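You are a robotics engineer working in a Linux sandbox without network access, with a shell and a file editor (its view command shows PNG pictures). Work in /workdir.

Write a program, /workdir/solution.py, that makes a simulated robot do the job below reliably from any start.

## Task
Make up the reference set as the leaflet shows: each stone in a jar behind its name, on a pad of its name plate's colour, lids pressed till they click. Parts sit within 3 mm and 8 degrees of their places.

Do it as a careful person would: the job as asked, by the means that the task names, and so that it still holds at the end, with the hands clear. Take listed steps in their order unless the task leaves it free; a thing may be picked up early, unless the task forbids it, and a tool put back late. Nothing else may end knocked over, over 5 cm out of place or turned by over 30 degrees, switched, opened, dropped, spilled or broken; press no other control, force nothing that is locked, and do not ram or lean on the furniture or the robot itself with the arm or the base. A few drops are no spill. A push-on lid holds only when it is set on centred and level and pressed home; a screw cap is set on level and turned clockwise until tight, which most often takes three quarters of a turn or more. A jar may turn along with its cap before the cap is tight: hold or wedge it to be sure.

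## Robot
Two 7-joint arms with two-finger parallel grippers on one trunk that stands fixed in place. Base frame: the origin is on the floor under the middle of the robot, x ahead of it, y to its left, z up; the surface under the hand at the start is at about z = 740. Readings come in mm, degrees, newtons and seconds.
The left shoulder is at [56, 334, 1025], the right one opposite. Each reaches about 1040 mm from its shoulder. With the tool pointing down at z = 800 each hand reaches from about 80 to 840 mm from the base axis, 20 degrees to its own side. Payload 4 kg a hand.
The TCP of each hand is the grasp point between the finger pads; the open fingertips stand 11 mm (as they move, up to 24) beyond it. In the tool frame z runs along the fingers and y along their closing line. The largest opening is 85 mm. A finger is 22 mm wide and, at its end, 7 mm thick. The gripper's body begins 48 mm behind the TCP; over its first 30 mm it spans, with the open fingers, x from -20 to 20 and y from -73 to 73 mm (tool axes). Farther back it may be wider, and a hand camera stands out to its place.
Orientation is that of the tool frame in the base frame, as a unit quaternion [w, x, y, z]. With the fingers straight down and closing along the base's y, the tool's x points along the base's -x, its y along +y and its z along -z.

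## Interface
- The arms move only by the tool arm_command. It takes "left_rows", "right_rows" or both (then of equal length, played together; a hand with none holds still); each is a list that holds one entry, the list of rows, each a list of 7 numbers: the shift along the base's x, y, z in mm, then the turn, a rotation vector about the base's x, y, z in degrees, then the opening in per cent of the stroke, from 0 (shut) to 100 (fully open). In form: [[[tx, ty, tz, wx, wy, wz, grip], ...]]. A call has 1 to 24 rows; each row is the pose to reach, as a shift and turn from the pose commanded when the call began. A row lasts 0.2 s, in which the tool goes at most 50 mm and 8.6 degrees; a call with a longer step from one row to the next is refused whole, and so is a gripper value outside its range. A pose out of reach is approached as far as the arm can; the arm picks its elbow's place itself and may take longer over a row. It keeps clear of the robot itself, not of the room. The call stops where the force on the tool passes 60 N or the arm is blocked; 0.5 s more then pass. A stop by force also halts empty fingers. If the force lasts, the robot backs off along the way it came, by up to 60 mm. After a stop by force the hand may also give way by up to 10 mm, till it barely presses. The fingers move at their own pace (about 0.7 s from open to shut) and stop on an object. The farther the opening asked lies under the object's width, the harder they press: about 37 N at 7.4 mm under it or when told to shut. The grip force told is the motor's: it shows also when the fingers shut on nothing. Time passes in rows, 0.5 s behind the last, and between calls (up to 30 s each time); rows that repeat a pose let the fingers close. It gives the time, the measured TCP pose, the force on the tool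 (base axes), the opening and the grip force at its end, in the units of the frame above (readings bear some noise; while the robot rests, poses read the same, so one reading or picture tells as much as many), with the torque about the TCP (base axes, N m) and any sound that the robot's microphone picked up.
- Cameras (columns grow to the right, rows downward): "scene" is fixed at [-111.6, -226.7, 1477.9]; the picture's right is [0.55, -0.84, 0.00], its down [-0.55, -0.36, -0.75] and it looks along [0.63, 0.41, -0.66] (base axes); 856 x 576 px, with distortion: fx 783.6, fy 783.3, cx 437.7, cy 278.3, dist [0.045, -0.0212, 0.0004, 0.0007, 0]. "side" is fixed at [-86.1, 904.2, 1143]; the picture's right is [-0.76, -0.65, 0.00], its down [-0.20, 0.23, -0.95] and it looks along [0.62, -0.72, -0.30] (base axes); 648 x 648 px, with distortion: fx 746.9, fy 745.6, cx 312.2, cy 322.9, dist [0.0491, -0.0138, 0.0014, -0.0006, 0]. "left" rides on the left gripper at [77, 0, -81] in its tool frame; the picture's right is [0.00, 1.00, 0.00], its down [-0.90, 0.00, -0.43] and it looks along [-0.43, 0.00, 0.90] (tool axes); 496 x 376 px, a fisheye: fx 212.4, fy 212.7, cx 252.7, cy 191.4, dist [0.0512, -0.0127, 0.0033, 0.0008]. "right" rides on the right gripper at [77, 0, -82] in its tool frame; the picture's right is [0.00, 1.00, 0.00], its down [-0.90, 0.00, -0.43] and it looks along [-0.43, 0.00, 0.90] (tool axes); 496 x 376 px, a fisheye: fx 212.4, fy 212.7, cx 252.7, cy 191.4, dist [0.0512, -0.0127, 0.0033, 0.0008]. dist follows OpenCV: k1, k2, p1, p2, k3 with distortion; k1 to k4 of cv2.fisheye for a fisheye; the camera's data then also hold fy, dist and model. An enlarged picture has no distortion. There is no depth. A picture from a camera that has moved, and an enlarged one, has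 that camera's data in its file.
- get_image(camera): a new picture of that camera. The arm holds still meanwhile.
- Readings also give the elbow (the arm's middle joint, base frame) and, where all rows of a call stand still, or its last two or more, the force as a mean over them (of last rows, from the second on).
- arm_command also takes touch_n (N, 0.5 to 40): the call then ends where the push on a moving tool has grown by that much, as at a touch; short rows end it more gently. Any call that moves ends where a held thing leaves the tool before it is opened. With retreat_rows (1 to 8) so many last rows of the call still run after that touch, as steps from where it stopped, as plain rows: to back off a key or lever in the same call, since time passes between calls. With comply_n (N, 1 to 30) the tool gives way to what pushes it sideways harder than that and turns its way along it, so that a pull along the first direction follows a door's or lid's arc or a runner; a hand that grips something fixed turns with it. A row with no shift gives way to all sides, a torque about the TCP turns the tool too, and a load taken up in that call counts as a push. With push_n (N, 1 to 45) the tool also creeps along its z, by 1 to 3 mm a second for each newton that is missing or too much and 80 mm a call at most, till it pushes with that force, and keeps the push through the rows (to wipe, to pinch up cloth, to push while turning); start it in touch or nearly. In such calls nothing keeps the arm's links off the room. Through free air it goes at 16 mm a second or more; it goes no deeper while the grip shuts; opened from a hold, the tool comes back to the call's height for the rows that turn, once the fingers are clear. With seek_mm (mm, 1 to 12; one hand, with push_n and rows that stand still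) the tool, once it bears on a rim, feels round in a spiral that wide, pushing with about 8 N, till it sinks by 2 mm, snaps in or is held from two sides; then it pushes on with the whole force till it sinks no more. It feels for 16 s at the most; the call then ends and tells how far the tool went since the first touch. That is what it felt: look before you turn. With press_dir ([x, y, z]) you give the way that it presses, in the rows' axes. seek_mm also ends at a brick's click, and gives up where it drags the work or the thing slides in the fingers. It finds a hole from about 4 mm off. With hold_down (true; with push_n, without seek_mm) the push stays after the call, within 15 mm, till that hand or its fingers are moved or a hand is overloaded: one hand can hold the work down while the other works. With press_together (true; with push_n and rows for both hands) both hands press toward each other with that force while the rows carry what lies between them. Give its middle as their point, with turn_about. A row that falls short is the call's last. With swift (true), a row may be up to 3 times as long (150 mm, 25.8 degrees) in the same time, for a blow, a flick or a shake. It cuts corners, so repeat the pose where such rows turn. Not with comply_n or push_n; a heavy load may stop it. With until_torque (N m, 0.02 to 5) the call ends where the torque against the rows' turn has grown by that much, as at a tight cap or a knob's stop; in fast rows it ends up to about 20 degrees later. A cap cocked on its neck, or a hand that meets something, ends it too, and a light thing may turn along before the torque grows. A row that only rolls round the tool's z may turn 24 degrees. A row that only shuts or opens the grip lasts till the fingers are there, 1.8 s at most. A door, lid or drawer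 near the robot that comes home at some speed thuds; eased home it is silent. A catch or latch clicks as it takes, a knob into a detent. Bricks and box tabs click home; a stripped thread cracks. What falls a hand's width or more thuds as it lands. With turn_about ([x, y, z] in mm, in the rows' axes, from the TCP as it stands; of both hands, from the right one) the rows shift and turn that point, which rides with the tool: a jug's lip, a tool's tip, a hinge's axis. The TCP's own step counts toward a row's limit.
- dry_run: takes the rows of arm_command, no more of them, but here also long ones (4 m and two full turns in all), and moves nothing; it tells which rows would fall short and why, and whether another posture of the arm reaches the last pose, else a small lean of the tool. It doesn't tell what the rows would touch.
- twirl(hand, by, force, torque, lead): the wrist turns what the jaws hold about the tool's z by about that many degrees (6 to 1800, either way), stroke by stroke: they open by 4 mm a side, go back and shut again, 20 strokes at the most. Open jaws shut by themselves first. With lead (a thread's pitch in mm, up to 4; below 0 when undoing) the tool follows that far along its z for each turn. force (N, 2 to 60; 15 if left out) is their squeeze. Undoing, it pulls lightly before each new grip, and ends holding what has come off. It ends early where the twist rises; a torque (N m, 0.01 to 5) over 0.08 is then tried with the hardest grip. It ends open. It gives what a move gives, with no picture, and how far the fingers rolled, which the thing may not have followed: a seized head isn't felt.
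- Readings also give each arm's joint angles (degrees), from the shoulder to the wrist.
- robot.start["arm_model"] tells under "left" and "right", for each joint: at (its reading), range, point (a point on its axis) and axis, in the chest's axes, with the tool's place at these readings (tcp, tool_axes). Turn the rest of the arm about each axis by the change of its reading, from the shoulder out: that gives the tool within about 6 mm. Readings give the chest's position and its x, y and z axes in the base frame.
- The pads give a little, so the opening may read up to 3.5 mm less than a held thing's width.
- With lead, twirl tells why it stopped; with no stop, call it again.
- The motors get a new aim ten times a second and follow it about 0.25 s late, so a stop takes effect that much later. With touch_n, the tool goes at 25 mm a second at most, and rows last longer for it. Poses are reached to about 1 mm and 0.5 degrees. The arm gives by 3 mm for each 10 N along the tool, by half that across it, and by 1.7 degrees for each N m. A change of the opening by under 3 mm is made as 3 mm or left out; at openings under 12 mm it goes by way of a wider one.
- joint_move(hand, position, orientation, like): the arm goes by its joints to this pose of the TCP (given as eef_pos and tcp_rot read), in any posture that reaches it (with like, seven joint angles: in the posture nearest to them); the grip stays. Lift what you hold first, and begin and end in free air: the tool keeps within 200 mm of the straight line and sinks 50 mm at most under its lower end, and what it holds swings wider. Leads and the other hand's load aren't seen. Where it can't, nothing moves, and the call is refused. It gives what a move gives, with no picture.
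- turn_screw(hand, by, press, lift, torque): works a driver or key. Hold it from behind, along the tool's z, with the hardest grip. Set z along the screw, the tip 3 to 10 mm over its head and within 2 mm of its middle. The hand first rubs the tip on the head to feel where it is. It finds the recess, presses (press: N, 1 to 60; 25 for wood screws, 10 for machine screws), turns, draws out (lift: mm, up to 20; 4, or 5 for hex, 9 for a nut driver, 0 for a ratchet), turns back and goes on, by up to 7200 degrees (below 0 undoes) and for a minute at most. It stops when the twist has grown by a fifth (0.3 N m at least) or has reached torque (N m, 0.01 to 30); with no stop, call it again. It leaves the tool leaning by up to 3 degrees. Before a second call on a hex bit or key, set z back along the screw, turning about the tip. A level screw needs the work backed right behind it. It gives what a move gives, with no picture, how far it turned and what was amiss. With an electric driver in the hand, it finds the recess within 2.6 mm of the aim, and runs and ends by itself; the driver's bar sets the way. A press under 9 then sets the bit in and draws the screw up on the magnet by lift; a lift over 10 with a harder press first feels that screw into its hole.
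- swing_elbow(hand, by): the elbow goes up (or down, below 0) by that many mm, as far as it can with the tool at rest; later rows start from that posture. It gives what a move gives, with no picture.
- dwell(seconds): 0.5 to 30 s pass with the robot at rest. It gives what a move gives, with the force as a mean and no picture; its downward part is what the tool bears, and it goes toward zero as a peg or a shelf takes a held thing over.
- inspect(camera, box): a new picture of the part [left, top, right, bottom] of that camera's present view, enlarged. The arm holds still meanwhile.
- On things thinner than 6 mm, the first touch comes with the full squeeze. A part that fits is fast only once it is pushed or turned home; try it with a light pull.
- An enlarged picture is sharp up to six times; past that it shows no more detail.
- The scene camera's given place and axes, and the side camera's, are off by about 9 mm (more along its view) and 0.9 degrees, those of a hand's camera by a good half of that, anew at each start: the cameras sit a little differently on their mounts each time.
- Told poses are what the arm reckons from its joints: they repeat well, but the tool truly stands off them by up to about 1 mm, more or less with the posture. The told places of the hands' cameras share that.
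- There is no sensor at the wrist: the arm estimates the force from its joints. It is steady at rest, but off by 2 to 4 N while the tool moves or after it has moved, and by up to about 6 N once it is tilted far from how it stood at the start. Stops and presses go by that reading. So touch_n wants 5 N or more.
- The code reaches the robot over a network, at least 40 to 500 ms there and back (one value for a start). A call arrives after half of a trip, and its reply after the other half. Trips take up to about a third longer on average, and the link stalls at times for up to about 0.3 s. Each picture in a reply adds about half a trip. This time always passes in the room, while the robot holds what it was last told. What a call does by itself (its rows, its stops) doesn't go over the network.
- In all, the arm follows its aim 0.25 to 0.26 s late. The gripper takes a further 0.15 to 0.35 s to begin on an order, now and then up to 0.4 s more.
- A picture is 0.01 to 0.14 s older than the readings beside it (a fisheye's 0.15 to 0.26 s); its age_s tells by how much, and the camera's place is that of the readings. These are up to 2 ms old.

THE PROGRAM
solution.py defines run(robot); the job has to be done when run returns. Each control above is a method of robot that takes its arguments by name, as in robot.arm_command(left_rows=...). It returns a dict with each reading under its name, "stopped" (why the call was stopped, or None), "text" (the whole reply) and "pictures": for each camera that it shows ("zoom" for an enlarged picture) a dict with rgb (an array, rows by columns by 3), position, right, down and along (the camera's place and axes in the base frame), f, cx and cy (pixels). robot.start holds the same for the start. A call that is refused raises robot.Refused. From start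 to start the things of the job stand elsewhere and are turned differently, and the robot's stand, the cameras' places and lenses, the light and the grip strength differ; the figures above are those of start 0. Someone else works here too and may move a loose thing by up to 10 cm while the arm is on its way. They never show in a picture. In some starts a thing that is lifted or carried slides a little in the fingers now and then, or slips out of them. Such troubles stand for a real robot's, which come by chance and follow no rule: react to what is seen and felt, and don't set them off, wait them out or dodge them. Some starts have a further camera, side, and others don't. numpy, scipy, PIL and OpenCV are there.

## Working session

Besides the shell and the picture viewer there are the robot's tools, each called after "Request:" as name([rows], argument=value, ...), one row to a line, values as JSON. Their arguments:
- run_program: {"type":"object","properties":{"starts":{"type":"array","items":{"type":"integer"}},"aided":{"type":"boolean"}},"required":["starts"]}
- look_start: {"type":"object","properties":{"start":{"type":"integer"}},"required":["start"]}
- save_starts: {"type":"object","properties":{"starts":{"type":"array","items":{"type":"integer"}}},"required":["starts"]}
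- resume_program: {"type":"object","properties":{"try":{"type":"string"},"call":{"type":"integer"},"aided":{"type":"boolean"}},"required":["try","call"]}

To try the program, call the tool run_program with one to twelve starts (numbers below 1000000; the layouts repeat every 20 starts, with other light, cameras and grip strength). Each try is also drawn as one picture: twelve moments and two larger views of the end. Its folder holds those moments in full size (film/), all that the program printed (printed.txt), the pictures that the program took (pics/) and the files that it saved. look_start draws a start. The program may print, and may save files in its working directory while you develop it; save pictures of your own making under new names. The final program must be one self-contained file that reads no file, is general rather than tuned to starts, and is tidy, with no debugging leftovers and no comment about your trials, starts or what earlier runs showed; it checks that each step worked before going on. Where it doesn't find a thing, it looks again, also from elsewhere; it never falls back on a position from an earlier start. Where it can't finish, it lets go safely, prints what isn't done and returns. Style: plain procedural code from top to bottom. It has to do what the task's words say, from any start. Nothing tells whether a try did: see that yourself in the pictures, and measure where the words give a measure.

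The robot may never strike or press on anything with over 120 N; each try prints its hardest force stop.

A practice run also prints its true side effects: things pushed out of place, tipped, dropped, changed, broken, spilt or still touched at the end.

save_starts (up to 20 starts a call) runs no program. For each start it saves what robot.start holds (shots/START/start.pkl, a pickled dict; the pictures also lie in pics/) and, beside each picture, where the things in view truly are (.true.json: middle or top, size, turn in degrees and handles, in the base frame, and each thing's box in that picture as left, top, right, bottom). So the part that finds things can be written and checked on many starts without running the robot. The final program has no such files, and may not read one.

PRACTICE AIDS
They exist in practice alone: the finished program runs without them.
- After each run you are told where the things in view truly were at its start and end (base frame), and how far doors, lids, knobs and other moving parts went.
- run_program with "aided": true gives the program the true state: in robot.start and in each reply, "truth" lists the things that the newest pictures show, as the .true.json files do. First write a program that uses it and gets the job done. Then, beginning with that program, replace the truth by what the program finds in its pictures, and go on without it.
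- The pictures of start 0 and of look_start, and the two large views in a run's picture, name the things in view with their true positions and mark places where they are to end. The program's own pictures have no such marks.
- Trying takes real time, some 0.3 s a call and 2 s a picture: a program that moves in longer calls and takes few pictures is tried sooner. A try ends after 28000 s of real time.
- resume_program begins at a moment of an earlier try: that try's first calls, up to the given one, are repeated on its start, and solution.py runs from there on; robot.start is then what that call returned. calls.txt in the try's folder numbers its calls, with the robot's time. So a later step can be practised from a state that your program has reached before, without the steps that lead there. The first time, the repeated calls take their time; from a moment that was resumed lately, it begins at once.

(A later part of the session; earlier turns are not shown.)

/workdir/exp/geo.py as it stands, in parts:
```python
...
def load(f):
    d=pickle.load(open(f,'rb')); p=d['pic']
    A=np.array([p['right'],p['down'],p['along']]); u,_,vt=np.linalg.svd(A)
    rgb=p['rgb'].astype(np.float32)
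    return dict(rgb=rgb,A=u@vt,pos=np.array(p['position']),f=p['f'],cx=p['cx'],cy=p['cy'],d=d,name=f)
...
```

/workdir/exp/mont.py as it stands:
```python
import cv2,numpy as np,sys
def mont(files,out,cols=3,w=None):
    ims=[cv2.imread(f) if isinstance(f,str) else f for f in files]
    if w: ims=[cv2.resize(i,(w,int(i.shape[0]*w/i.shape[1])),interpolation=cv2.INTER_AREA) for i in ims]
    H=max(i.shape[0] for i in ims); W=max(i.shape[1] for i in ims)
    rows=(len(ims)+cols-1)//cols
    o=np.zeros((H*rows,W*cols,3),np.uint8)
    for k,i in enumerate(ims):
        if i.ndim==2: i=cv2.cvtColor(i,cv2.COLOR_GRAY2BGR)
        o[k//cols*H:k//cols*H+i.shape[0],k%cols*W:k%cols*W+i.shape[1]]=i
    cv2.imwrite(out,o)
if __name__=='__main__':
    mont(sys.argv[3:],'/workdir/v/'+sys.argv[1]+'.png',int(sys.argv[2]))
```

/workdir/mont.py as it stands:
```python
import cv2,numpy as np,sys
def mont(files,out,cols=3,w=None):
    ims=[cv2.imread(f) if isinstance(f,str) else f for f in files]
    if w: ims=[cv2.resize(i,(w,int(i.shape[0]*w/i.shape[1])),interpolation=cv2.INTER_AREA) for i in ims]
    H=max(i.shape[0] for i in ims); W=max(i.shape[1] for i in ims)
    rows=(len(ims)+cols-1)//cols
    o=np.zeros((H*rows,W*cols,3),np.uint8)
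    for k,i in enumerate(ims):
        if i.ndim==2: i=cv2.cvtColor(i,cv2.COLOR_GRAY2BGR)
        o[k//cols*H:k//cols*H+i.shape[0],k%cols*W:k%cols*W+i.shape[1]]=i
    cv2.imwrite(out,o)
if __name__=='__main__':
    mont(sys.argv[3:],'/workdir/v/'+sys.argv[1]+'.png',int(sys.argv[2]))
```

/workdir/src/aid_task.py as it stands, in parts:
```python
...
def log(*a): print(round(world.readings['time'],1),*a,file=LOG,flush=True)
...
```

Request:
run_program(starts=[3,6,7,8,9,10,11,12,13,14,16,18], aided=true)

```text
start 3: the program ran to its end; ended at 475 s after 344 calls; force stops 0; side effects: none; picture: runs/011_start3/film.png
truly, at the start (base frame, mm): jar holder middle [630.0, 209.0, 752.0], turned -90.0 degrees; gem jar middle [497.0, 328.0, 751.0], turned -64.0 degrees; jar pad middle [712.0, 291.0, 751.0], turned 101.0 degrees; jade stone middle [691.0, 24.0, 746.0], turned -119.0 degrees; gem jar middle [523.0, 496.0, 751.0], turned -111.0 degrees; jar pad middle [709.0, 405.0, 751.0], turned -77.0 degrees; amber stone middle [524.0, 179.0, 746.0], turned -75.0 degrees; gem jar middle [642.0, 434.0, 751.0], turned 152.0 degrees; jar pad middle [725.0, 149.0, 751.0], turned -91.0 degrees; lapis stone middle [648.0, -3.0, 745.0], turned -38.0 degrees; gem jar middle [727.0, 536.0, 751.0], turned -86.0 degrees; jar pad middle [720.0, 215.0, 751.0], turned -56.0 degrees; agate stone middle [528.0, 6.0, 746.0], turned -6.0 degrees; jar lid middle [472.0, 10.0, 752.0], turned -88.0 degrees; jar lid middle [606.0, -75.0, 752.0], turned 96.0 degrees; jar lid middle [715.0, -58.0, 752.0], turned -65.0 degrees
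truly, at the end (base frame, mm): jar holder middle [630.0, 209.0, 752.0], turned -90.0 degrees; gem jar middle [640.0, 241.0, 767.0], turned -60.0 degrees; jar pad middle [640.0, 308.0, 771.0], turned 119.0 degrees; jade stone middle [640.0, 308.0, 784.0], turned -89.0 degrees; gem jar middle [640.0, 176.0, 767.0], turned -120.0 degrees; jar pad middle [641.0, 111.0, 771.0], turned -61.0 degrees; amber stone middle [640.0, 240.0, 784.0], turned -89.0 degrees; gem jar middle [640.0, 307.0, 767.0], turned 151.0 degrees; jar pad middle [717.0, 68.0, 751.0], turned -85.0 degrees; lapis stone middle [641.0, 177.0, 765.0], turned -52.0 degrees; gem jar middle [640.0, 111.0, 767.0], turned -90.0 degrees; jar pad middle [640.0, 241.0, 771.0], turned -37.0 degrees; agate stone middle [640.0, 111.0, 784.0], turned -90.0 degrees; jar lid middle [640.0, 307.0, 784.0], turned -91.0 degrees; jar lid middle [640.0, 241.0, 784.0], turned 99.0 degrees; jar lid middle [715.0, -58.0, 752.0], turned -65.0 degrees
[4, 4, 3, 3]

start 6: the program ran to its end; ended at 494 s after 381 calls; force stops 0; side effects: none; picture: runs/011_start6/film.png
truly, at the start (base frame, mm): jar holder middle [380.0, 147.0, 752.0], turned -85.0 degrees; gem jar middle [535.0, 216.0, 751.0], turned -105.0 degrees; jar pad middle [615.0, 191.0, 751.0], turned -108.0 degrees; jade stone middle [624.0, -56.0, 746.0], turned 73.0 degrees; gem jar middle [358.0, 360.0, 751.0], turned -111.0 degrees; jar pad middle [659.0, 283.0, 751.0], turned -86.0 degrees; amber stone middle [368.0, -39.0, 746.0], turned -100.0 degrees; gem jar middle [568.0, 319.0, 751.0], turned -175.0 degrees; jar pad middle [628.0, 44.0, 751.0], turned -78.0 degrees; lapis stone middle [483.0, 43.0, 745.0], turned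 -77.0 degrees; gem jar middle [533.0, 399.0, 751.0], turned -81.0 degrees; jar pad middle [536.0, 110.0, 751.0], turned -147.0 degrees; agate stone middle [435.0, -73.0, 746.0], turned 10.0 degrees; jar lid middle [493.0, -204.0, 752.0], turned -87.0 degrees; jar lid middle [626.0, -199.0, 752.0], turned -87.0 degrees; jar lid middle [609.0, -134.0, 752.0], turned -91.0 degrees
truly, at the end (base frame, mm): jar holder middle [380.0, 147.0, 752.0], turned -85.0 degrees; gem jar middle [382.0, 246.0, 767.0], turned -105.0 degrees; jar pad middle [382.0, 246.0, 771.0], turned -101.0 degrees; jade stone middle [382.0, 246.0, 784.0], turned 95.0 degrees; gem jar middle [393.0, 115.0, 767.0], turned 155.0 degrees; jar pad middle [398.0, 49.0, 771.0], turned -96.0 degrees; amber stone middle [387.0, 181.0, 784.0], turned -85.0 degrees; gem jar middle [387.0, 181.0, 767.0], turned -165.0 degrees; jar pad middle [393.0, 114.0, 771.0], turned -79.0 degrees; lapis stone middle [393.0, 114.0, 783.0], turned -69.0 degrees; gem jar middle [399.0, 49.0, 767.0], turned -85.0 degrees; jar pad middle [387.0, 181.0, 771.0], turned -145.0 degrees; agate stone middle [399.0, 49.0, 784.0], turned -86.0 degrees; jar lid middle [382.0, 246.0, 784.0], turned -84.0 degrees; jar lid middle [393.0, 115.0, 784.0], turned -85.0 degrees; jar lid middle [387.0, 181.0, 784.0], turned -95.0 degrees
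[4, 4, 4, 3]

start 7: the program ran to its end; ended at 602 s after 381 calls; force stops 0; side effects: none; picture: runs/011_start7/film.png
truly, at the start (base frame, mm): jar holder middle [373.0, 182.0, 752.0], turned -171.0 degrees; gem jar middle [393.0, 342.0, 751.0], turned -108.0 degrees; jar pad middle [581.0, 135.0, 751.0], turned -120.0 degrees; jade stone middle [616.0, -37.0, 746.0], turned -107.0 degrees; gem jar middle [472.0, 383.0, 751.0], turned -77.0 degrees; jar pad middle [553.0, 245.0, 751.0], turned -86.0 degrees; amber stone middle [443.0, 76.0, 746.0], turned -46.0 degrees; gem jar middle [581.0, 330.0, 751.0], turned -87.0 degrees; jar pad middle [632.0, 78.0, 751.0], turned -76.0 degrees; lapis stone middle [470.0, 2.0, 745.0], turned -9.0 degrees; gem jar middle [561.0, 394.0, 751.0], turned -82.0 degrees; jar pad middle [610.0, 197.0, 751.0], turned -47.0 degrees; agate stone middle [349.0, -15.0, 746.0], turned 12.0 degrees; jar lid middle [482.0, -195.0, 752.0], turned -87.0 degrees; jar lid middle [570.0, -244.0, 752.0], turned -109.0 degrees; jar lid middle [656.0, -150.0, 752.0], turned -60.0 degrees
truly, at the end (base frame, mm): jar holder middle [373.0, 182.0, 752.0], turned -171.0 degrees; gem jar middle [473.0, 187.0, 767.0], turned -111.0 degrees; jar pad middle [473.0, 187.0, 771.0], turned -122.0 degrees; jade stone middle [474.0, 188.0, 784.0], turned -171.0 degrees; gem jar middle [408.0, 177.0, 767.0], turned -81.0 degrees; jar pad middle [408.0, 177.0, 771.0], turned -95.0 degrees; amber stone middle [407.0, 178.0, 784.0], turned 10.0 degrees; gem jar middle [342.0, 167.0, 767.0], turned -101.0 degrees; jar pad middle [343.0, 168.0, 771.0], turned -70.0 degrees; lapis stone middle [343.0, 167.0, 783.0],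 turned -7.0 degrees; gem jar middle [278.0, 157.0, 767.0], turned -91.0 degrees; jar pad middle [278.0, 156.0, 771.0], turned -55.0 degrees; agate stone middle [277.0, 156.0, 784.0], turned 9.0 degrees; jar lid middle [473.0, 187.0, 784.0], turned -91.0 degrees; jar lid middle [342.0, 167.0, 784.0], turned -112.0 degrees; jar lid middle [408.0, 177.0, 784.0], turned -101.0 degrees
[4, 4, 4, 3]

start 8: the program ran to its end; ended at 492 s after 367 calls; force stops 0; side effects: none; picture: runs/011_start8/film.png
truly, at the start (base frame, mm): jar holder middle [468.0, 127.0, 752.0], turned 56.0 degrees; gem jar middle [407.0, 313.0, 751.0], turned -84.0 degrees; jar pad middle [617.0, 158.0, 751.0], turned -94.0 degrees; jade stone middle [434.0, -74.0, 746.0], turned -110.0 degrees; gem jar middle [495.0, 339.0, 751.0], turned -56.0 degrees; jar pad middle [621.0, 241.0, 751.0], turned -98.0 degrees; amber stone middle [508.0, -96.0, 746.0], turned -87.0 degrees; gem jar middle [588.0, 316.0, 751.0], turned -102.0 degrees; jar pad middle [624.0, 47.0, 751.0], turned -82.0 degrees; lapis stone middle [556.0, -73.0, 745.0], turned -56.0 degrees; gem jar middle [679.0, 423.0, 751.0], turned -106.0 degrees; jar pad middle [627.0, 103.0, 751.0], turned -88.0 degrees; agate stone middle [378.0, -106.0, 746.0], turned 6.0 degrees; jar lid middle [448.0, -258.0, 752.0], turned -151.0 degrees; jar lid middle [595.0, -207.0, 752.0], turned -72.0 degrees; jar lid middle [627.0, -117.0, 752.0], turned -87.0 degrees
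truly, at the end (base frame, mm): jar holder middle [468.0, 127.0, 752.0], turned 56.0 degrees; gem jar middle [405.0, 50.0, 767.0], turned -104.0 degrees; jar pad middle [478.0, 161.0, 771.0], turned -93.0 degrees; jade stone middle [434.0, -74.0, 746.0], turned -110.0 degrees; gem jar middle [441.0, 105.0, 767.0], turned -54.0 degrees; jar pad middle [515.0, 216.0, 771.0], turned -95.0 degrees; amber stone middle [442.0, 105.0, 784.0], turned -124.0 degrees; gem jar middle [478.0, 160.0, 767.0], turned -104.0 degrees; jar pad middle [634.0, 23.0, 756.0], turned -155.0 degrees; lapis stone middle [478.0, 160.0, 783.0], turned -49.0 degrees; gem jar middle [515.0, 215.0, 767.0], turned -104.0 degrees; jar pad middle [441.0, 105.0, 771.0], turned -86.0 degrees; agate stone middle [515.0, 214.0, 784.0], turned 57.0 degrees; jar lid middle [441.0, 105.0, 784.0], turned -154.0 degrees; jar lid middle [515.0, 215.0, 784.0], turned -54.0 degrees; jar lid middle [478.0, 160.0, 784.0], turned -73.0 degrees
[1, 4, 4, 4]

start 9: the program ran to its end; ended at 502 s after 387 calls; force stops 0; side effects: none; picture: runs/011_start9/film.png
truly, at the start (base frame, mm): jar holder middle [490.0, 65.0, 752.0], turned -103.0 degrees; gem jar middle [464.0, 269.0, 751.0], turned -96.0 degrees; jar pad middle [632.0, 112.0, 751.0], turned -77.0 degrees; jade stone middle [555.0, -190.0, 746.0], turned 160.0 degrees; gem jar middle [395.0, 356.0, 751.0], turned -116.0 degrees; jar pad middle [633.0, 210.0, 751.0], turned -84.0 degrees; amber stone middle [459.0, -115.0, 746.0], turned -109.0 degrees; gem jar middle [583.0, 272.0, 751.0], turned -104.0 degrees; jar pad middle [618.0, 2.0, 751.0], turned -93.0 degrees; lapis stone middle [542.0, -112.0, 745.0],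 turned -22.0 degrees; gem jar middle [506.0, 352.0, 751.0], turned -62.0 degrees; jar pad middle [603.0, 55.0, 751.0], turned -79.0 degrees; agate stone middle [401.0, -135.0, 746.0], turned -20.0 degrees; jar lid middle [424.0, -207.0, 752.0], turned -77.0 degrees; jar lid middle [495.0, -287.0, 752.0], turned -156.0 degrees; jar lid middle [723.0, -142.0, 752.0], turned -97.0 degrees
truly, at the end (base frame, mm): jar holder middle [490.0, 65.0, 752.0], turned -103.0 degrees; gem jar middle [523.0, 159.0, 767.0], turned -93.0 degrees; jar pad middle [632.0, 111.0, 751.0], turned -77.0 degrees; jade stone middle [524.0, 161.0, 766.0], turned -101.0 degrees; gem jar middle [477.0, -34.0, 767.0], turned -124.0 degrees; jar pad middle [478.0, -34.0, 771.0], turned -102.0 degrees; amber stone middle [508.0, 95.0, 784.0], turned -103.0 degrees; gem jar middle [508.0, 96.0, 767.0], turned -103.0 degrees; jar pad middle [492.0, 30.0, 771.0], turned -96.0 degrees; lapis stone middle [492.0, 30.0, 783.0], turned -28.0 degrees; gem jar middle [492.0, 30.0, 767.0], turned -62.0 degrees; jar pad middle [508.0, 95.0, 771.0], turned -79.0 degrees; agate stone middle [478.0, -34.0, 784.0], turned -104.0 degrees; jar lid middle [523.0, 159.0, 784.0], turned -73.0 degrees; jar lid middle [492.0, 30.0, 784.0], turned -153.0 degrees; jar lid middle [508.0, 96.0, 784.0], turned -93.0 degrees
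[4, 4, 4, 3]

start 10: the program ran to its end; ended at 536 s after 376 calls; force stops 0; side effects: none; picture: runs/011_start10/film.png
truly, at the start (base frame, mm): jar holder middle [437.0, 204.0, 752.0], turned 9.0 degrees; gem jar middle [437.0, 342.0, 751.0], turned -68.0 degrees; jar pad middle [634.0, 234.0, 751.0], turned -100.0 degrees; jade stone middle [436.0, -40.0, 746.0], turned -141.0 degrees; gem jar middle [491.0, 453.0, 751.0], turned -84.0 degrees; jar pad middle [555.0, 356.0, 751.0], turned -112.0 degrees; amber stone middle [455.0, 38.0, 746.0], turned -44.0 degrees; gem jar middle [636.0, 390.0, 751.0], turned -108.0 degrees; jar pad middle [602.0, 5.0, 751.0], turned 128.0 degrees; lapis stone middle [612.0, -48.0, 745.0], turned 74.0 degrees; gem jar middle [611.0, 480.0, 751.0], turned -67.0 degrees; jar pad middle [638.0, 144.0, 751.0], turned -72.0 degrees; agate stone middle [468.0, -89.0, 746.0], turned -8.0 degrees; jar lid middle [428.0, -183.0, 752.0], turned -89.0 degrees; jar lid middle [538.0, -189.0, 752.0], turned -91.0 degrees; jar lid middle [633.0, -117.0, 752.0], turned -108.0 degrees
truly, at the end (base frame, mm): jar holder middle [437.0, 204.0, 752.0], turned 9.0 degrees; gem jar middle [338.0, 198.0, 767.0], turned -69.0 degrees; jar pad middle [339.0, 197.0, 771.0], turned -100.0 degrees; jade stone middle [338.0, 198.0, 784.0], turned -168.0 degrees; gem jar middle [403.0, 208.0, 767.0], turned -91.0 degrees; jar pad middle [403.0, 209.0, 771.0], turned -107.0 degrees; amber stone middle [402.0, 209.0, 784.0], turned 8.0 degrees; gem jar middle [558.0, 411.0, 751.0], turned -104.0 degrees; jar pad middle [468.0, 219.0, 767.0], turned 133.0 degrees; lapis stone middle [468.0, 218.0, 779.0], turned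 70.0 degrees; gem jar middle [533.0, 229.0, 767.0], turned -72.0 degrees; jar pad middle [534.0, 229.0, 771.0], turned -70.0 degrees; agate stone middle [534.0, 230.0, 784.0], turned 9.0 degrees; jar lid middle [338.0, 198.0, 784.0], turned -92.0 degrees; jar lid middle [403.0, 208.0, 784.0], turned -91.0 degrees; jar lid middle [468.0, 221.0, 777.0], turned -112.0 degrees
[4, 4, 4, 3]

start 11: the program ran to its end; ended at 482 s after 376 calls; force stops 0; side effects: none; picture: runs/011_start11/film.png
truly, at the start (base frame, mm): jar holder middle [413.0, 92.0, 752.0], turned -162.0 degrees; gem jar middle [470.0, 270.0, 751.0], turned -92.0 degrees; jar pad middle [616.0, 171.0, 751.0], turned -89.0 degrees; jade stone middle [576.0, -113.0, 746.0], turned -113.0 degrees; gem jar middle [361.0, 335.0, 751.0], turned -56.0 degrees; jar pad middle [608.0, 240.0, 751.0], turned -20.0 degrees; amber stone middle [465.0, -51.0, 746.0], turned -47.0 degrees; gem jar middle [536.0, 277.0, 751.0], turned -78.0 degrees; jar pad middle [534.0, -55.0, 751.0], turned -125.0 degrees; lapis stone middle [629.0, -86.0, 745.0], turned -17.0 degrees; gem jar middle [556.0, 429.0, 751.0], turned -62.0 degrees; jar pad middle [617.0, 31.0, 751.0], turned -80.0 degrees; agate stone middle [420.0, -84.0, 746.0], turned -96.0 degrees; jar lid middle [413.0, -215.0, 752.0], turned -53.0 degrees; jar lid middle [515.0, -225.0, 752.0], turned -100.0 degrees; jar lid middle [685.0, -134.0, 752.0], turned -105.0 degrees
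truly, at the end (base frame, mm): jar holder middle [413.0, 92.0, 752.0], turned -162.0 degrees; gem jar middle [510.0, 113.0, 767.0], turned -94.0 degrees; jar pad middle [510.0, 114.0, 771.0], turned -93.0 degrees; jade stone middle [509.0, 113.0, 784.0], turned -162.0 degrees; gem jar middle [385.0, 72.0, 767.0], turned -62.0 degrees; jar pad middle [322.0, 52.0, 771.0], turned -26.0 degrees; amber stone middle [447.0, 93.0, 784.0], turned 18.0 degrees; gem jar middle [447.0, 93.0, 767.0], turned -82.0 degrees; jar pad middle [385.0, 72.0, 771.0], turned -119.0 degrees; lapis stone middle [385.0, 72.0, 783.0], turned -7.0 degrees; gem jar middle [322.0, 52.0, 767.0], turned -62.0 degrees; jar pad middle [448.0, 93.0, 771.0], turned -83.0 degrees; agate stone middle [468.0, -158.0, 746.0], turned -95.0 degrees; jar lid middle [447.0, 93.0, 784.0], turned -56.0 degrees; jar lid middle [510.0, 113.0, 784.0], turned -102.0 degrees; jar lid middle [385.0, 72.0, 784.0], turned -103.0 degrees
[4, 4, 4, 3]

start 12: the program ran to its end; ended at 624 s after 379 calls; force stops 0; side effects: none; picture: runs/011_start12/film.png
truly, at the start (base frame, mm): jar holder middle [454.0, 204.0, 752.0], turned -20.0 degrees; gem jar middle [449.0, 343.0, 751.0], turned -99.0 degrees; jar pad middle [663.0, 219.0, 751.0], turned -86.0 degrees; jade stone middle [487.0, 26.0, 746.0], turned -145.0 degrees; gem jar middle [546.0, 371.0, 751.0], turned -104.0 degrees; jar pad middle [666.0, 290.0, 751.0], turned -86.0 degrees; amber stone middle [533.0, 81.0, 746.0], turned -105.0 degrees; gem jar middle [637.0, 371.0, 751.0], turned -81.0 degrees; jar pad middle [668.0, 57.0, 751.0], turned -64.0 degrees; lapis stone middle [581.0, -25.0, 745.0], turned -9.0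 degrees; gem jar middle [610.0, 508.0, 751.0], turned -64.0 degrees; jar pad middle [679.0, 161.0, 751.0], turned -88.0 degrees; agate stone middle [532.0, -57.0, 746.0], turned 10.0 degrees; jar lid middle [459.0, -43.0, 752.0], turned -55.0 degrees; jar lid middle [627.0, -159.0, 752.0], turned -14.0 degrees; jar lid middle [729.0, -79.0, 752.0], turned -73.0 degrees
truly, at the end (base frame, mm): jar holder middle [454.0, 204.0, 752.0], turned -20.0 degrees; gem jar middle [365.0, 248.0, 767.0], turned -100.0 degrees; jar pad middle [365.0, 248.0, 771.0], turned -112.0 degrees; jade stone middle [364.0, 247.0, 784.0], turned -20.0 degrees; gem jar middle [426.0, 224.0, 767.0], turned -140.0 degrees; jar pad middle [427.0, 224.0, 771.0], turned -97.0 degrees; amber stone middle [427.0, 224.0, 784.0], turned -20.0 degrees; gem jar middle [489.0, 202.0, 767.0], turned -81.0 degrees; jar pad middle [489.0, 202.0, 771.0], turned -60.0 degrees; lapis stone middle [489.0, 202.0, 783.0], turned -5.0 degrees; gem jar middle [550.0, 178.0, 767.0], turned -60.0 degrees; jar pad middle [550.0, 179.0, 771.0], turned -91.0 degrees; agate stone middle [550.0, 180.0, 784.0], turned -21.0 degrees; jar lid middle [364.0, 248.0, 784.0], turned -50.0 degrees; jar lid middle [489.0, 202.0, 784.0], turned -10.0 degrees; jar lid middle [426.0, 224.0, 784.0], turned -30.0 degrees
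[4, 4, 4, 3]

start 13: the program ran to its end; ended at 656 s after 373 calls; force stops 0; side effects: none; picture: runs/011_start13/film.png
truly, at the start (base frame, mm): jar holder middle [444.0, 146.0, 752.0], turned -81.0 degrees; gem jar middle [460.0, 329.0, 751.0], turned -94.0 degrees; jar pad middle [548.0, 152.0, 751.0], turned -120.0 degrees; jade stone middle [621.0, -12.0, 746.0], turned -132.0 degrees; gem jar middle [393.0, 376.0, 751.0], turned -77.0 degrees; jar pad middle [635.0, 203.0, 751.0], turned -78.0 degrees; amber stone middle [427.0, -33.0, 746.0], turned 145.0 degrees; gem jar middle [565.0, 255.0, 751.0], turned -66.0 degrees; jar pad middle [576.0, 82.0, 751.0], turned -92.0 degrees; lapis stone middle [575.0, 28.0, 745.0], turned -25.0 degrees; gem jar middle [607.0, 433.0, 751.0], turned -51.0 degrees; jar pad middle [643.0, 129.0, 751.0], turned 87.0 degrees; agate stone middle [476.0, -120.0, 746.0], turned -33.0 degrees; jar lid middle [498.0, -235.0, 752.0], turned -54.0 degrees; jar lid middle [570.0, -195.0, 752.0], turned -90.0 degrees; jar lid middle [678.0, -154.0, 752.0], turned -120.0 degrees
truly, at the end (base frame, mm): jar holder middle [444.0, 146.0, 752.0], turned -81.0 degrees; gem jar middle [439.0, 245.0, 767.0], turned -91.0 degrees; jar pad middle [438.0, 245.0, 771.0], turned -119.0 degrees; jade stone middle [438.0, 245.0, 784.0], turned -81.0 degrees; gem jar middle [458.0, 115.0, 767.0], turned 174.0 degrees; jar pad middle [448.0, 181.0, 771.0], turned -53.0 degrees; amber stone middle [449.0, 181.0, 784.0], turned 98.0 degrees; gem jar middle [449.0, 180.0, 767.0], turned -61.0 degrees; jar pad middle [459.0, 115.0, 771.0], turned -95.0 degrees; lapis stone middle [458.0, 115.0, 783.0],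 turned -20.0 degrees; gem jar middle [469.0, 49.0, 767.0], turned -51.0 degrees; jar pad middle [469.0, 50.0, 771.0], turned 88.0 degrees; agate stone middle [469.0, 49.0, 784.0], turned -81.0 degrees; jar lid middle [439.0, 245.0, 784.0], turned -51.0 degrees; jar lid middle [449.0, 180.0, 784.0], turned -91.0 degrees; jar lid middle [458.0, 115.0, 784.0], turned -121.0 degrees
[4, 4, 4, 3]

start 14: the program ran to its end; ended at 581 s after 370 calls; force stops 0; side effects: none; picture: runs/011_start14/film.png
truly, at the start (base frame, mm): jar holder middle [397.0, 163.0, 752.0], turned -10.0 degrees; gem jar middle [474.0, 297.0, 751.0], turned -105.0 degrees; jar pad middle [645.0, 162.0, 751.0], turned -97.0 degrees; jade stone middle [475.0, 2.0, 746.0], turned -89.0 degrees; gem jar middle [387.0, 377.0, 751.0], turned -103.0 degrees; jar pad middle [587.0, 243.0, 751.0], turned -110.0 degrees; amber stone middle [529.0, 20.0, 746.0], turned -98.0 degrees; gem jar middle [660.0, 308.0, 751.0], turned -107.0 degrees; jar pad middle [594.0, 37.0, 751.0], turned -132.0 degrees; lapis stone middle [600.0, -22.0, 745.0], turned -20.0 degrees; gem jar middle [492.0, 448.0, 751.0], turned -103.0 degrees; jar pad middle [584.0, 130.0, 751.0], turned -120.0 degrees; agate stone middle [364.0, -95.0, 746.0], turned 22.0 degrees; jar lid middle [416.0, -183.0, 752.0], turned -107.0 degrees; jar lid middle [485.0, -187.0, 752.0], turned -91.0 degrees; jar lid middle [561.0, -181.0, 752.0], turned -123.0 degrees
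truly, at the end (base frame, mm): jar holder middle [397.0, 163.0, 752.0], turned -10.0 degrees; gem jar middle [301.0, 190.0, 767.0], turned -110.0 degrees; jar pad middle [431.0, 167.0, 771.0], turned -102.0 degrees; jade stone middle [302.0, 190.0, 784.0], turned -10.0 degrees; gem jar middle [367.0, 179.0, 767.0], turned -120.0 degrees; jar pad middle [496.0, 156.0, 771.0], turned -113.0 degrees; amber stone middle [367.0, 179.0, 784.0], turned -9.0 degrees; gem jar middle [431.0, 167.0, 767.0], turned -90.0 degrees; jar pad middle [301.0, 190.0, 771.0], turned -129.0 degrees; lapis stone middle [431.0, 168.0, 783.0], turned -15.0 degrees; gem jar middle [496.0, 156.0, 767.0], turned -99.0 degrees; jar pad middle [366.0, 179.0, 771.0], turned -121.0 degrees; agate stone middle [496.0, 156.0, 784.0], turned -9.0 degrees; jar lid middle [301.0, 190.0, 784.0], turned -110.0 degrees; jar lid middle [367.0, 179.0, 784.0], turned -90.0 degrees; jar lid middle [431.0, 167.0, 784.0], turned -119.0 degrees
[4, 4, 4, 3]

start 16: the program ran to its end; ended at 682 s after 378 calls; force stops 0; side effects: none; picture: runs/011_start16/film.png
truly, at the start (base frame, mm): jar holder middle [442.0, 102.0, 752.0], turned 4.0 degrees; gem jar middle [480.0, 222.0, 751.0], turned -76.0 degrees; jar pad middle [619.0, 172.0, 751.0], turned -70.0 degrees; jade stone middle [494.0, -57.0, 746.0], turned -88.0 degrees; gem jar middle [493.0, 392.0, 751.0], turned -44.0 degrees; jar pad middle [695.0, 152.0, 751.0], turned -116.0 degrees; amber stone middle [539.0, -113.0, 746.0], turned -83.0 degrees; gem jar middle [629.0, 284.0, 751.0], turned -110.0 degrees; jar pad middle [677.0, 21.0, 751.0], turned -109.0 degrees; lapis stone middle [636.0, -141.0, 745.0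], turned -15.0 degrees; gem jar middle [683.0, 392.0, 751.0], turned -116.0 degrees; jar pad middle [682.0, 93.0, 751.0], turned -109.0 degrees; agate stone middle [634.0, -181.0, 746.0], turned -25.0 degrees; jar lid middle [403.0, -201.0, 752.0], turned 40.0 degrees; jar lid middle [526.0, -236.0, 752.0], turned -64.0 degrees; jar lid middle [682.0, -244.0, 752.0], turned 132.0 degrees
truly, at the end (base frame, mm): jar holder middle [442.0, 102.0, 752.0], turned 4.0 degrees; gem jar middle [342.0, 105.0, 767.0], turned -86.0 degrees; jar pad middle [342.0, 106.0, 771.0], turned -64.0 degrees; jade stone middle [342.0, 105.0, 784.0], turned -177.0 degrees; gem jar middle [474.0, 115.0, 767.0], turned -45.0 degrees; jar pad middle [541.0, 119.0, 771.0], turned -120.0 degrees; amber stone middle [409.0, 111.0, 784.0], turned 4.0 degrees; gem jar middle [408.0, 110.0, 767.0], turned -106.0 degrees; jar pad middle [474.0, 114.0, 771.0], turned -103.0 degrees; lapis stone middle [475.0, 114.0, 783.0], turned -15.0 degrees; gem jar middle [540.0, 119.0, 767.0], turned -116.0 degrees; jar pad middle [408.0, 110.0, 771.0], turned -102.0 degrees; agate stone middle [540.0, 119.0, 784.0], turned 5.0 degrees; jar lid middle [342.0, 105.0, 784.0], turned 34.0 degrees; jar lid middle [408.0, 110.0, 784.0], turned -55.0 degrees; jar lid middle [474.0, 115.0, 784.0], turned 134.0 degrees
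[4, 4, 4, 3]

start 18: the program ran to its end; ended at 623 s after 386 calls; force stops 0; side effects: none; picture: runs/011_start18/film.png
truly, at the start (base frame, mm): jar holder middle [450.0, 80.0, 752.0], turned 84.0 degrees; gem jar middle [591.0, 212.0, 751.0], turned -95.0 degrees; jar pad middle [585.0, 127.0, 751.0], turned -86.0 degrees; jade stone middle [475.0, -116.0, 746.0], turned -139.0 degrees; gem jar middle [537.0, 295.0, 751.0], turned -113.0 degrees; jar pad middle [665.0, 155.0, 751.0], turned 91.0 degrees; amber stone middle [516.0, -98.0, 746.0], turned -93.0 degrees; gem jar middle [660.0, 277.0, 751.0], turned -81.0 degrees; jar pad middle [583.0, -89.0, 751.0], turned -97.0 degrees; lapis stone middle [687.0, -98.0, 745.0], turned -45.0 degrees; gem jar middle [713.0, 380.0, 751.0], turned -127.0 degrees; jar pad middle [688.0, 67.0, 751.0], turned -146.0 degrees; agate stone middle [528.0, -205.0, 746.0], turned -63.0 degrees; jar lid middle [544.0, -287.0, 752.0], turned -91.0 degrees; jar lid middle [616.0, -271.0, 752.0], turned -76.0 degrees; jar lid middle [748.0, -181.0, 752.0], turned -75.0 degrees
truly, at the end (base frame, mm): jar holder middle [450.0, 80.0, 752.0], turned 84.0 degrees; gem jar middle [429.0, -17.0, 767.0], turned -106.0 degrees; jar pad middle [444.0, 114.0, 771.0], turned -84.0 degrees; jade stone middle [429.0, -17.0, 784.0], turned -95.0 degrees; gem jar middle [436.0, 47.0, 767.0], turned -97.0 degrees; jar pad middle [450.0, 180.0, 771.0], turned 85.0 degrees; amber stone middle [435.0, 47.0, 784.0], turned -87.0 degrees; gem jar middle [444.0, 114.0, 767.0], turned -75.0 degrees; jar pad middle [430.0, -17.0, 771.0], turned -107.0 degrees; lapis stone middle [444.0, 114.0, 783.0], turned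 -50.0 degrees; gem jar middle [450.0, 180.0, 767.0], turned -126.0 degrees; jar pad middle [435.0, 48.0, 771.0], turned -144.0 degrees; agate stone middle [450.0, 180.0, 784.0], turned -96.0 degrees; jar lid middle [429.0, -17.0, 784.0], turned -106.0 degrees; jar lid middle [436.0, 47.0, 784.0], turned -77.0 degrees; jar lid middle [444.0, 114.0, 784.0], turned -75.0 degrees
[4, 4, 4, 3]
```

```bash
cd /workdir; python3 - <<'E'
import glob,re,numpy as np
for f in sorted(glob.glob('runs/011*/log.txt')):
    t=open(f).read(); print('###',f)
    for blk in re.split(r'(?m)^(?=[\d.]+ == )',t)[1:]:
        bad=re.search('MOVED|SETB|loss|not seen',blk)
        for m in re.finditer(r'in hand \[(.*?)\] yaw (\S+) tilt (\S+)',blk):
            if np.abs(np.array(m[1].split(),float)).max()>2.0 or float(m[3])>1: bad=True
        ys=re.findall(r'in hand .*? yaw (\S+)',blk)
        if len(ys)==2 and abs((float(ys[0])-float(ys[1])+180)%360-180)>2.5: bad=True
        if bad: print(re.sub(r'array\(\[[^\]]*\]\), ','',blk)[:1100])
E
cat runs/011*/log.txt | grep -c seek; cat runs/011*/log.txt | grep seek | sed 's/array([^)]*)//' | cut -c1-170; cat runs/011*/log.txt | grep snap | cut -c1-80 | awk '{print $3,$4,$5}' | tr '\n' ';'
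```

```text
### runs/011_start10/log.txt
147.7 == jar 2 left [636. 390.]
160.2 grip -0.1 (37.2, 0.0, [0.1, 0.2, 1.0])
161.8 lifted in hand [ 55.  -59.1 -49.8] yaw 44.2 tilt 0 (37.2, 0.0)
164.3 held in hand [ 61.8 -22.3 -33.7] yaw 59.6 tilt 0 (37.2, 0.0)
168.3 lower short 0.3 err [0.3 0.1] (37.2, 0.0, [-0.7, 0.0, 1.3]) []
173.2 done ([403.0, 208.0, 767.0], -91.0, 0) [-66.   -0.7 767. ] 80.0

### runs/011_start11/log.txt
88.2 == jar 0 left [470. 270.]
98.9 grip 0.2 (44.9, 43.8, [-0.5, -0.5, 2.6])
100.0 lifted in hand [-0.1 -0.2 -0.2] yaw 40.0 tilt 0 (44.9, 43.9)
102.3 held in hand [ 0.1 -0.1  0. ] yaw 37.0 tilt 0 (44.9, 43.5)
105.9 lower short 2.4 err [ 0.4 -0.2] (44.9, 43.5, [0.6, -0.6, 7.3]) []
112.0 done ([510.0, 113.0, 767.0], -95.0, 0) [  0.3   0.  767. ] 67.0

350.1 == agate 3 left [420. -84.]
361.6 grip 0.3 (11.7, 0.1, [1.5, -1.4, 1.7])
362.9 lifted in hand [-68.3 -55.2 -63.5] yaw -178.9 tilt 0 (11.7, 0.0)
365.8 held in hand [  74.4 -244.6  -62.9] yaw -112.9 tilt 0 (11.7, 0.0)
368.8 lower short 0.5 err [ 0.4 -0.5] (11.7, 0.1, [1.8, -1.4, 2.5]) []
373.5 done ([468.0, -158.0, 746.0], -95.0, 0) [-74.1 244.8 746. ] 67.0

407.8 == lid 1 left [ 413. -215.]
419.6 grip 0.1 (46.0, 44.0, [0.9, -0.2, 1.3])
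421.0 lifted in hand [ 0.1  0.2 -0.7] yaw -70.1 tilt 0 (46.0, 44.4)
423.7 held in hand [-0.4  0.4 -0.8] yaw -74.1 tilt 1 (45.6, 43.0)
426.6 lower short 2.8 err [0.3 0.1] (45.6, 43.0, [2.0, -0.8, 2.8]) ["stopped in row 5 (left hand): the force on the tool changed by as much as was asked; the commanded pose now lies on the row's line"]
435.6 press 20 56.3 54.4 [-3.4, 1.2, 20.1] ['heard: snap']
440.1 done ([447.0, 93.0, 784.0], -56.0, 0) [  0.4  -0.4 784. ] -74.0

### runs/011_start12/log.txt
325.2 == black pad 3 left [679. 161.]
332.3 PART MOVED 2 ([649.0, 228.0, 751.0], -91.0, 0)

332.3 == black pad 3 left [679. 161.]
334.7 PART MOVED ([649.0, 228.0, 751.0], -91.0, 0)

### runs/011_start13/log.txt
282.7 == black pad 1 left [635. 203.]
299.1 grip 0.0 (26.0, 5.6, [0.9, 1.6, 2.1])
300.9 lifted in hand [-1.1 -0.6 -1. ] yaw -109.7 tilt 0 (26.0, 5.0)
304.2 held in hand [-0.9 -0.6 -0.6] yaw -104.0 tilt 0 (26.0, 5.0)
309.8 lower short -0.2 err [-0.1  0.2] (26.0, 5.2, [-0.1, 0.9, -1.4]) []
315.5 done ([448.0, 180.0, 771.0], -52.0, 0) [  0.   -0.7 771. ] 29.0

### runs/011_start14/log.txt
250.7 == black pad 1 left [584. 130.]
264.4 grip 0.3 (25.9, 4.9, [-2.1, -1.4, 3.0])
266.0 lifted in hand [ 0.5 -0.3 -1.8] yaw 109.1 tilt 0 (25.9, 5.6)
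268.9 held in hand [ 0.4 -0.5 -2.1] yaw 108.9 tilt 0 (25.9, 6.0)
273.6 lower short -0.1 err [0.4 0.1] (25.9, 5.3, [0.9, -0.1, 0.7]) []
279.1 done ([366.0, 179.0, 771.0], -122.0, 0) [ -0.3   0.4 771. ] 68.0

### runs/011_start16/log.txt
### runs/011_start18/log.txt
318.0 == black pad 3 left [665. 155.]
324.8 PART MOVED 2 ([688.0, 208.0, 751.0], 97.0, 0)

324.8 == black pad 3 left [665. 155.]
327.2 PART MOVED ([688.0, 208.0, 751.0], 97.0, 0)

### runs/011_start3/log.txt
252.8 == white pad 2 left [725. 149.]
264.1 grip -0.4 (24.4, 0.1, [0.0, 1.0, 1.5])
265.6 lifted in hand [-21.  -78.4 -54.8] yaw -94.1 tilt 0 (24.4, 0.1)
267.6 held in hand [  0.2  66.7 -34.2] yaw -38.0 tilt 0 (24.4, 0.1)
271.5 lower short 0.5 err [0.4 0. ] (24.4, 0.0, [0.7, 1.6, 0.7]) []
276.2 done ([640.0, 243.0, 771.0], -38.0, 0) [-67.   0. 771.] 52.0

### runs/011_start6/log.txt
90.7 == jar 0 left [358. 360.]
96.0 PART MOVED 2 ([288.0, 400.0, 751.0], -108.0, 0)

96.0 == jar 0 left [358. 360.]
97.8 PART MOVED ([288.0, 400.0, 751.0], -108.0, 0)

### runs/011_start7/log.txt
313.4 == black pad 3 left [610. 197.]
320.6 PART MOVED 2 ([669.0, 167.0, 751.0], -48.0, 0)

320.6 == black pad 3 left [610. 197.]
323.0 PART MOVED ([669.0, 167.0, 751.0], -48.0, 0)

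### runs/011_start8/log.txt
191.2 == white pad 0 left [624.  47.]
207.4 grip -0.2 (28.4, 13.3, [0.6, 0.1, 0.0])
209.1 SETBACK the left hand was stopped: stopped in row 4 (left hand): the held thing left the tool; the commanded pose is now the measured one (27.5, 0.0, [0.4, -0.3, 0.8]) ['stopped in row 4 (left hand): the held thing left the tool; the commanded pose is now the measured one']
216.5 after loss [('jar pad', ([634.0, 23.0, 756.0], -155.0, 90)), ('jar pad', ([627.0, 103.0, 751.0], -88.0, 0))]

216.5 == white pad 0 left [634.  23.]
219.5 PART MOVED ([634.0, 23.0, 756.0], -155.0, 90)

219.5 == white pad 0 left [634.  23.]
219.5 PART MOVED ([634.0, 23.0, 756.0], -155.0, 90)

263.9 == black pad 3 left [621. 241.]
275.1 grip -0.4 (27.5, 3.5, [0.1, -0.7, 0.2])
277.4 SETBACK the left hand was stopped: stopped in row 4 (left hand): the held thing left the tool; the commanded pose is now the measured one (23.5, 0.0, [-0.6, -0.3, 0.0]) ['stopped in row 4 (left hand): the held thing left the tool; the commanded pose is now the measured one']
284.8 after loss [('jar pad', ([621.0, 241.0, 751.0], -93.0, 0)), ('jar pad', ([634.0, 23.0, 756.0], -155.0, 90))]

### runs/011_start9/log.txt
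185.6 == white pad 0 left [632. 112.]
202.1 grip 0.5 (32.8, 0.2, [1.9, 0.1, -1.4])
203.9 lifted in hand [ -0.3  -0.2 -50.5] yaw -89.9 tilt 0 (23.6, 0.1)
205.9 held in hand [ 76.  -93.1 -50.3] yaw -104.1 tilt 0 (23.6, 0.1)
209.3 lower short -0.2 err [0.3 0.2] (23.6, 0.0, [-0.6, -2.8, 0.8]) []
214.2 done ([632.0, 111.0, 751.0], -77.0, 0) [ 22.2 118.  751. ] 26.0

259.3 == black pad 3 left [633. 210.]
270.7 grip -0.1 (24.8, 9.9, [-0.9, -0.4, 2.9])
271.7 SETBACK the left hand was stopped: stopped in row 3 (left hand): the held thing left the tool; the commanded pose is now the measured one (24.4, 0.1, [-0.7, -1.5, 0.0]) ['stopped in row 3 (left hand): the held thing left the tool; the commanded pose is now the measured one']
279.1 after loss [('jar pad', ([633.0, 210.0, 751.0], -85.0, 0))]

2
136.4 seek 6.7 (, 44.9, 24.6, [0.4, 0.8, -0.9]) ['the left tool went since the first touch: [-3.1, -0.1, -1.2]', 'stopped in row 2 (left hand): it sank and bears again, o
563.4 seek 3.3 (, 46.1, 27.8, [0.4, 0.8, 0.9]) ['the right tool went since the first touch: [-1.7, -2.9, 0.7]', 'stopped in row 2 (right hand): it sank and bears again, o
20 56.2 54.5;20 56.2 54.3;30 56.1 54.3;20 56.3 54.4;30 56.2 54.3;20 56.2 54.5;20 56.4 54.7;20 56.3 54.8;20 56.3 54.4;20 56.1 54.6;20 56.2 54.4;20 56.2 54.6;20 56.2 54.6;30 56.3 54.3;20 56.8 55.0;20 56.3 54.4;30 56.1 54.3;30 56.0 54.4;30 56.4 54.3;20 56.2 54.3;20 57.5 55.7;20 57.3 55.7;20 56.4 54.4;20 56.6 54.7;30 56.8 54.6;20 56.3 54.6;30 56.3 54.1;20 56.3 54.2;30 56.4 54.5;20 56.8 54.7;30 56.6 54.7;20 55.6 54.1;20 57.1 55.2;20 56.8 55.1;
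```

```bash
cd /workdir; for s in 8 9; do grep -A3 -E "== (white|black) pad" runs/011_start$s/log.txt | grep -E "==|grip|lifted" | cut -c1-200; done; grep -E " (19[0-9]|20[0-9])\.[0-9] s" runs/011_start9/calls.txt; cat runs/011*/log.txt | grep -A1 -E "== (white|black) pad" | grep grip | sed 's/array([^)]*)//' | awk '{print $5,$6}' | tr '\n' ' '
python3 - <<'E'
import pickle,glob,cv2
from mont import mont
ims=[]
for s in (8,9):
    for f in sorted(glob.glob(f'runs/011_start{s}/v*.pkl')):
        d=pickle.load(open(f,'rb'))
        if 'pad' in d.get('kind','') and d['tag'] in('close','lifted') or d['tag']=='lost':
            im=d['pic']['rgb'][...,::-1].copy(); cv2.putText(im,f[14:-4],(5,25),0,.8,(0,0,255),2); ims.append(im)
mont(ims,'v/a.png',6,320)
E
```

```text
191.2 == white pad 0 left [624.  47.]
207.4 grip -0.2 (array([624. ,  47.3, 774.6,  27.9,   0.1,   0. ]), 28.4, 13.3, [0.6, 0.1, 0.0])
216.5 == white pad 0 left [634.  23.]
219.5 == white pad 0 left [634.  23.]
219.5 == black pad 1 left [627. 103.]
229.2 grip -0.1 (array([627.1, 102.9, 774.9,  12.1,   0.1,  -0.1]), 29.3, 11.0, [0.0, -0.6, 1.5])
230.7 lifted in hand [ 0.2  0.2 -0.3] yaw -101.1 tilt 0 (25.2, 5.5)
241.1 == white pad 2 left [617. 158.]
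252.0 grip -0.3 (array([617.3, 158. , 775.8,  16.1,  -0.3,   0.3]), 26.1, 4.9, [0.9, 1.1, 2.7])
253.4 lifted in hand [ 0.1  0.3 -0.2] yaw -110.1 tilt 0 (26.1, 4.8)
263.9 == black pad 3 left [621. 241.]
275.1 grip -0.4 (array([620.6, 241.2, 775. ,  11.9,  -0.1,  -0.1]), 27.5, 3.5, [0.1, -0.7, 0.2])
284.8 == black pad 3 left [621. 241.]
294.6 grip 0.0 (array([621.2, 240.6, 776.2,   7.1,  -0.1,  -0.1]), 25.5, 5.2, [1.0, -0.2, 2.3])
296.0 lifted in hand [ 0.2  0.7 -0.4] yaw -101.1 tilt 0 (25.5, 4.7)
185.6 == white pad 0 left [632. 112.]
202.1 grip 0.5 (array([632.4, 111.7, 775.7,  12.9,   0.1,  -0.1]), 32.8, 0.2, [1.9, 0.1, -1.4])
203.9 lifted in hand [ -0.3  -0.2 -50.5] yaw -89.9 tilt 0 (23.6, 0.1)
214.2 == black pad 1 left [603.  55.]
225.4 grip -0.2 (array([603. ,  55.1, 776.5,  71. ,   0.1,   0.1]), 25.6, 7.5, [-1.1, -0.4, 1.5])
226.8 lifted in hand [-0.8 -0.4 -1.2] yaw -149.0 tilt 0 (25.2, 7.9)
236.7 == white pad 2 left [618.   2.]
247.4 grip -0.3 (array([618.3,   2. , 775.1,  47. ,  -0.2,   0.1]), 27.6, 17.3, [-1.4, -2.3, 0.0])
249.4 lifted in hand [-0.4 -0.1  1. ] yaw -140.0 tilt 0 (26.0, 6.8)
259.3 == black pad 3 left [633. 210.]
270.7 grip -0.1 (array([633.2, 210. , 776.1,   6. ,   0.1,  -0.1]), 24.8, 9.9, [-0.9, -0.4, 2.9])
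279.1 == black pad 3 left [633. 210.]
289.1 grip 0.0 (array([632.7, 209.9, 775.6,   5. ,   0.1,   0. ]), 25.2, 10.1, [-0.3, -1.4, 0.1])
291.2 lifted in hand [ 0.2 -0.3  0.8] yaw -90.0 tilt 0 (25.2, 8.0)
146 192.1 s arm_command
147 194.2 s arm_command
148 194.3 s inspect
149 196.0 s arm_command
150 196.1 s inspect
151 197.3 s arm_command
152 199.5 s arm_command
153 202.1 s arm_command
154 203.9 s arm_command
155 204.0 s inspect
156 205.9 s arm_command
157 206.0 s inspect
158 206.1 s inspect
159 207.3 s arm_command
160 209.3 s arm_command
26.0, 4.9, 26.0, 5.6, 26.0, 5.1, 25.5, 5.2, 25.0, 4.6, 26.1, 6.3, 25.7, 6.9, 26.1, 6.3, 25.9, 4.8, 25.9, 4.4, 25.9, 5.4, 25.9, 4.7, 26.0, 4.7, 26.0, 5.6, 26.0, 4.9, 26.0, 4.2, 25.9, 5.3, 25.9, 4.9, 25.5, 5.0, 25.9, 5.9, 26.1, 5.8, 25.7, 6.8, 25.7, 7.1, 25.7, 7.4, 26.0, 5.9, 26.0, 5.1, 26.0, 5.8, 26.4, 5.5, 28.0, 2.7, 26.0, 4.7, 24.4, 0.1, 26.0, 5.6, 26.0, 5.8, 26.0, 4.7, 26.0, 5.6, 26.0, 4.9, 25.7, 6.9, 25.7, 5.8, 25.4, 6.6, 25.7, 5.4, 28.4, 13.3, 29.3, 11.0, 26.1, 4.9, 27.5, 3.5, 25.5, 5.2, 32.8, 0.2, 25.6, 7.5, 27.6, 17.3, 24.8, 9.9, 25.2, 10.1, 
```

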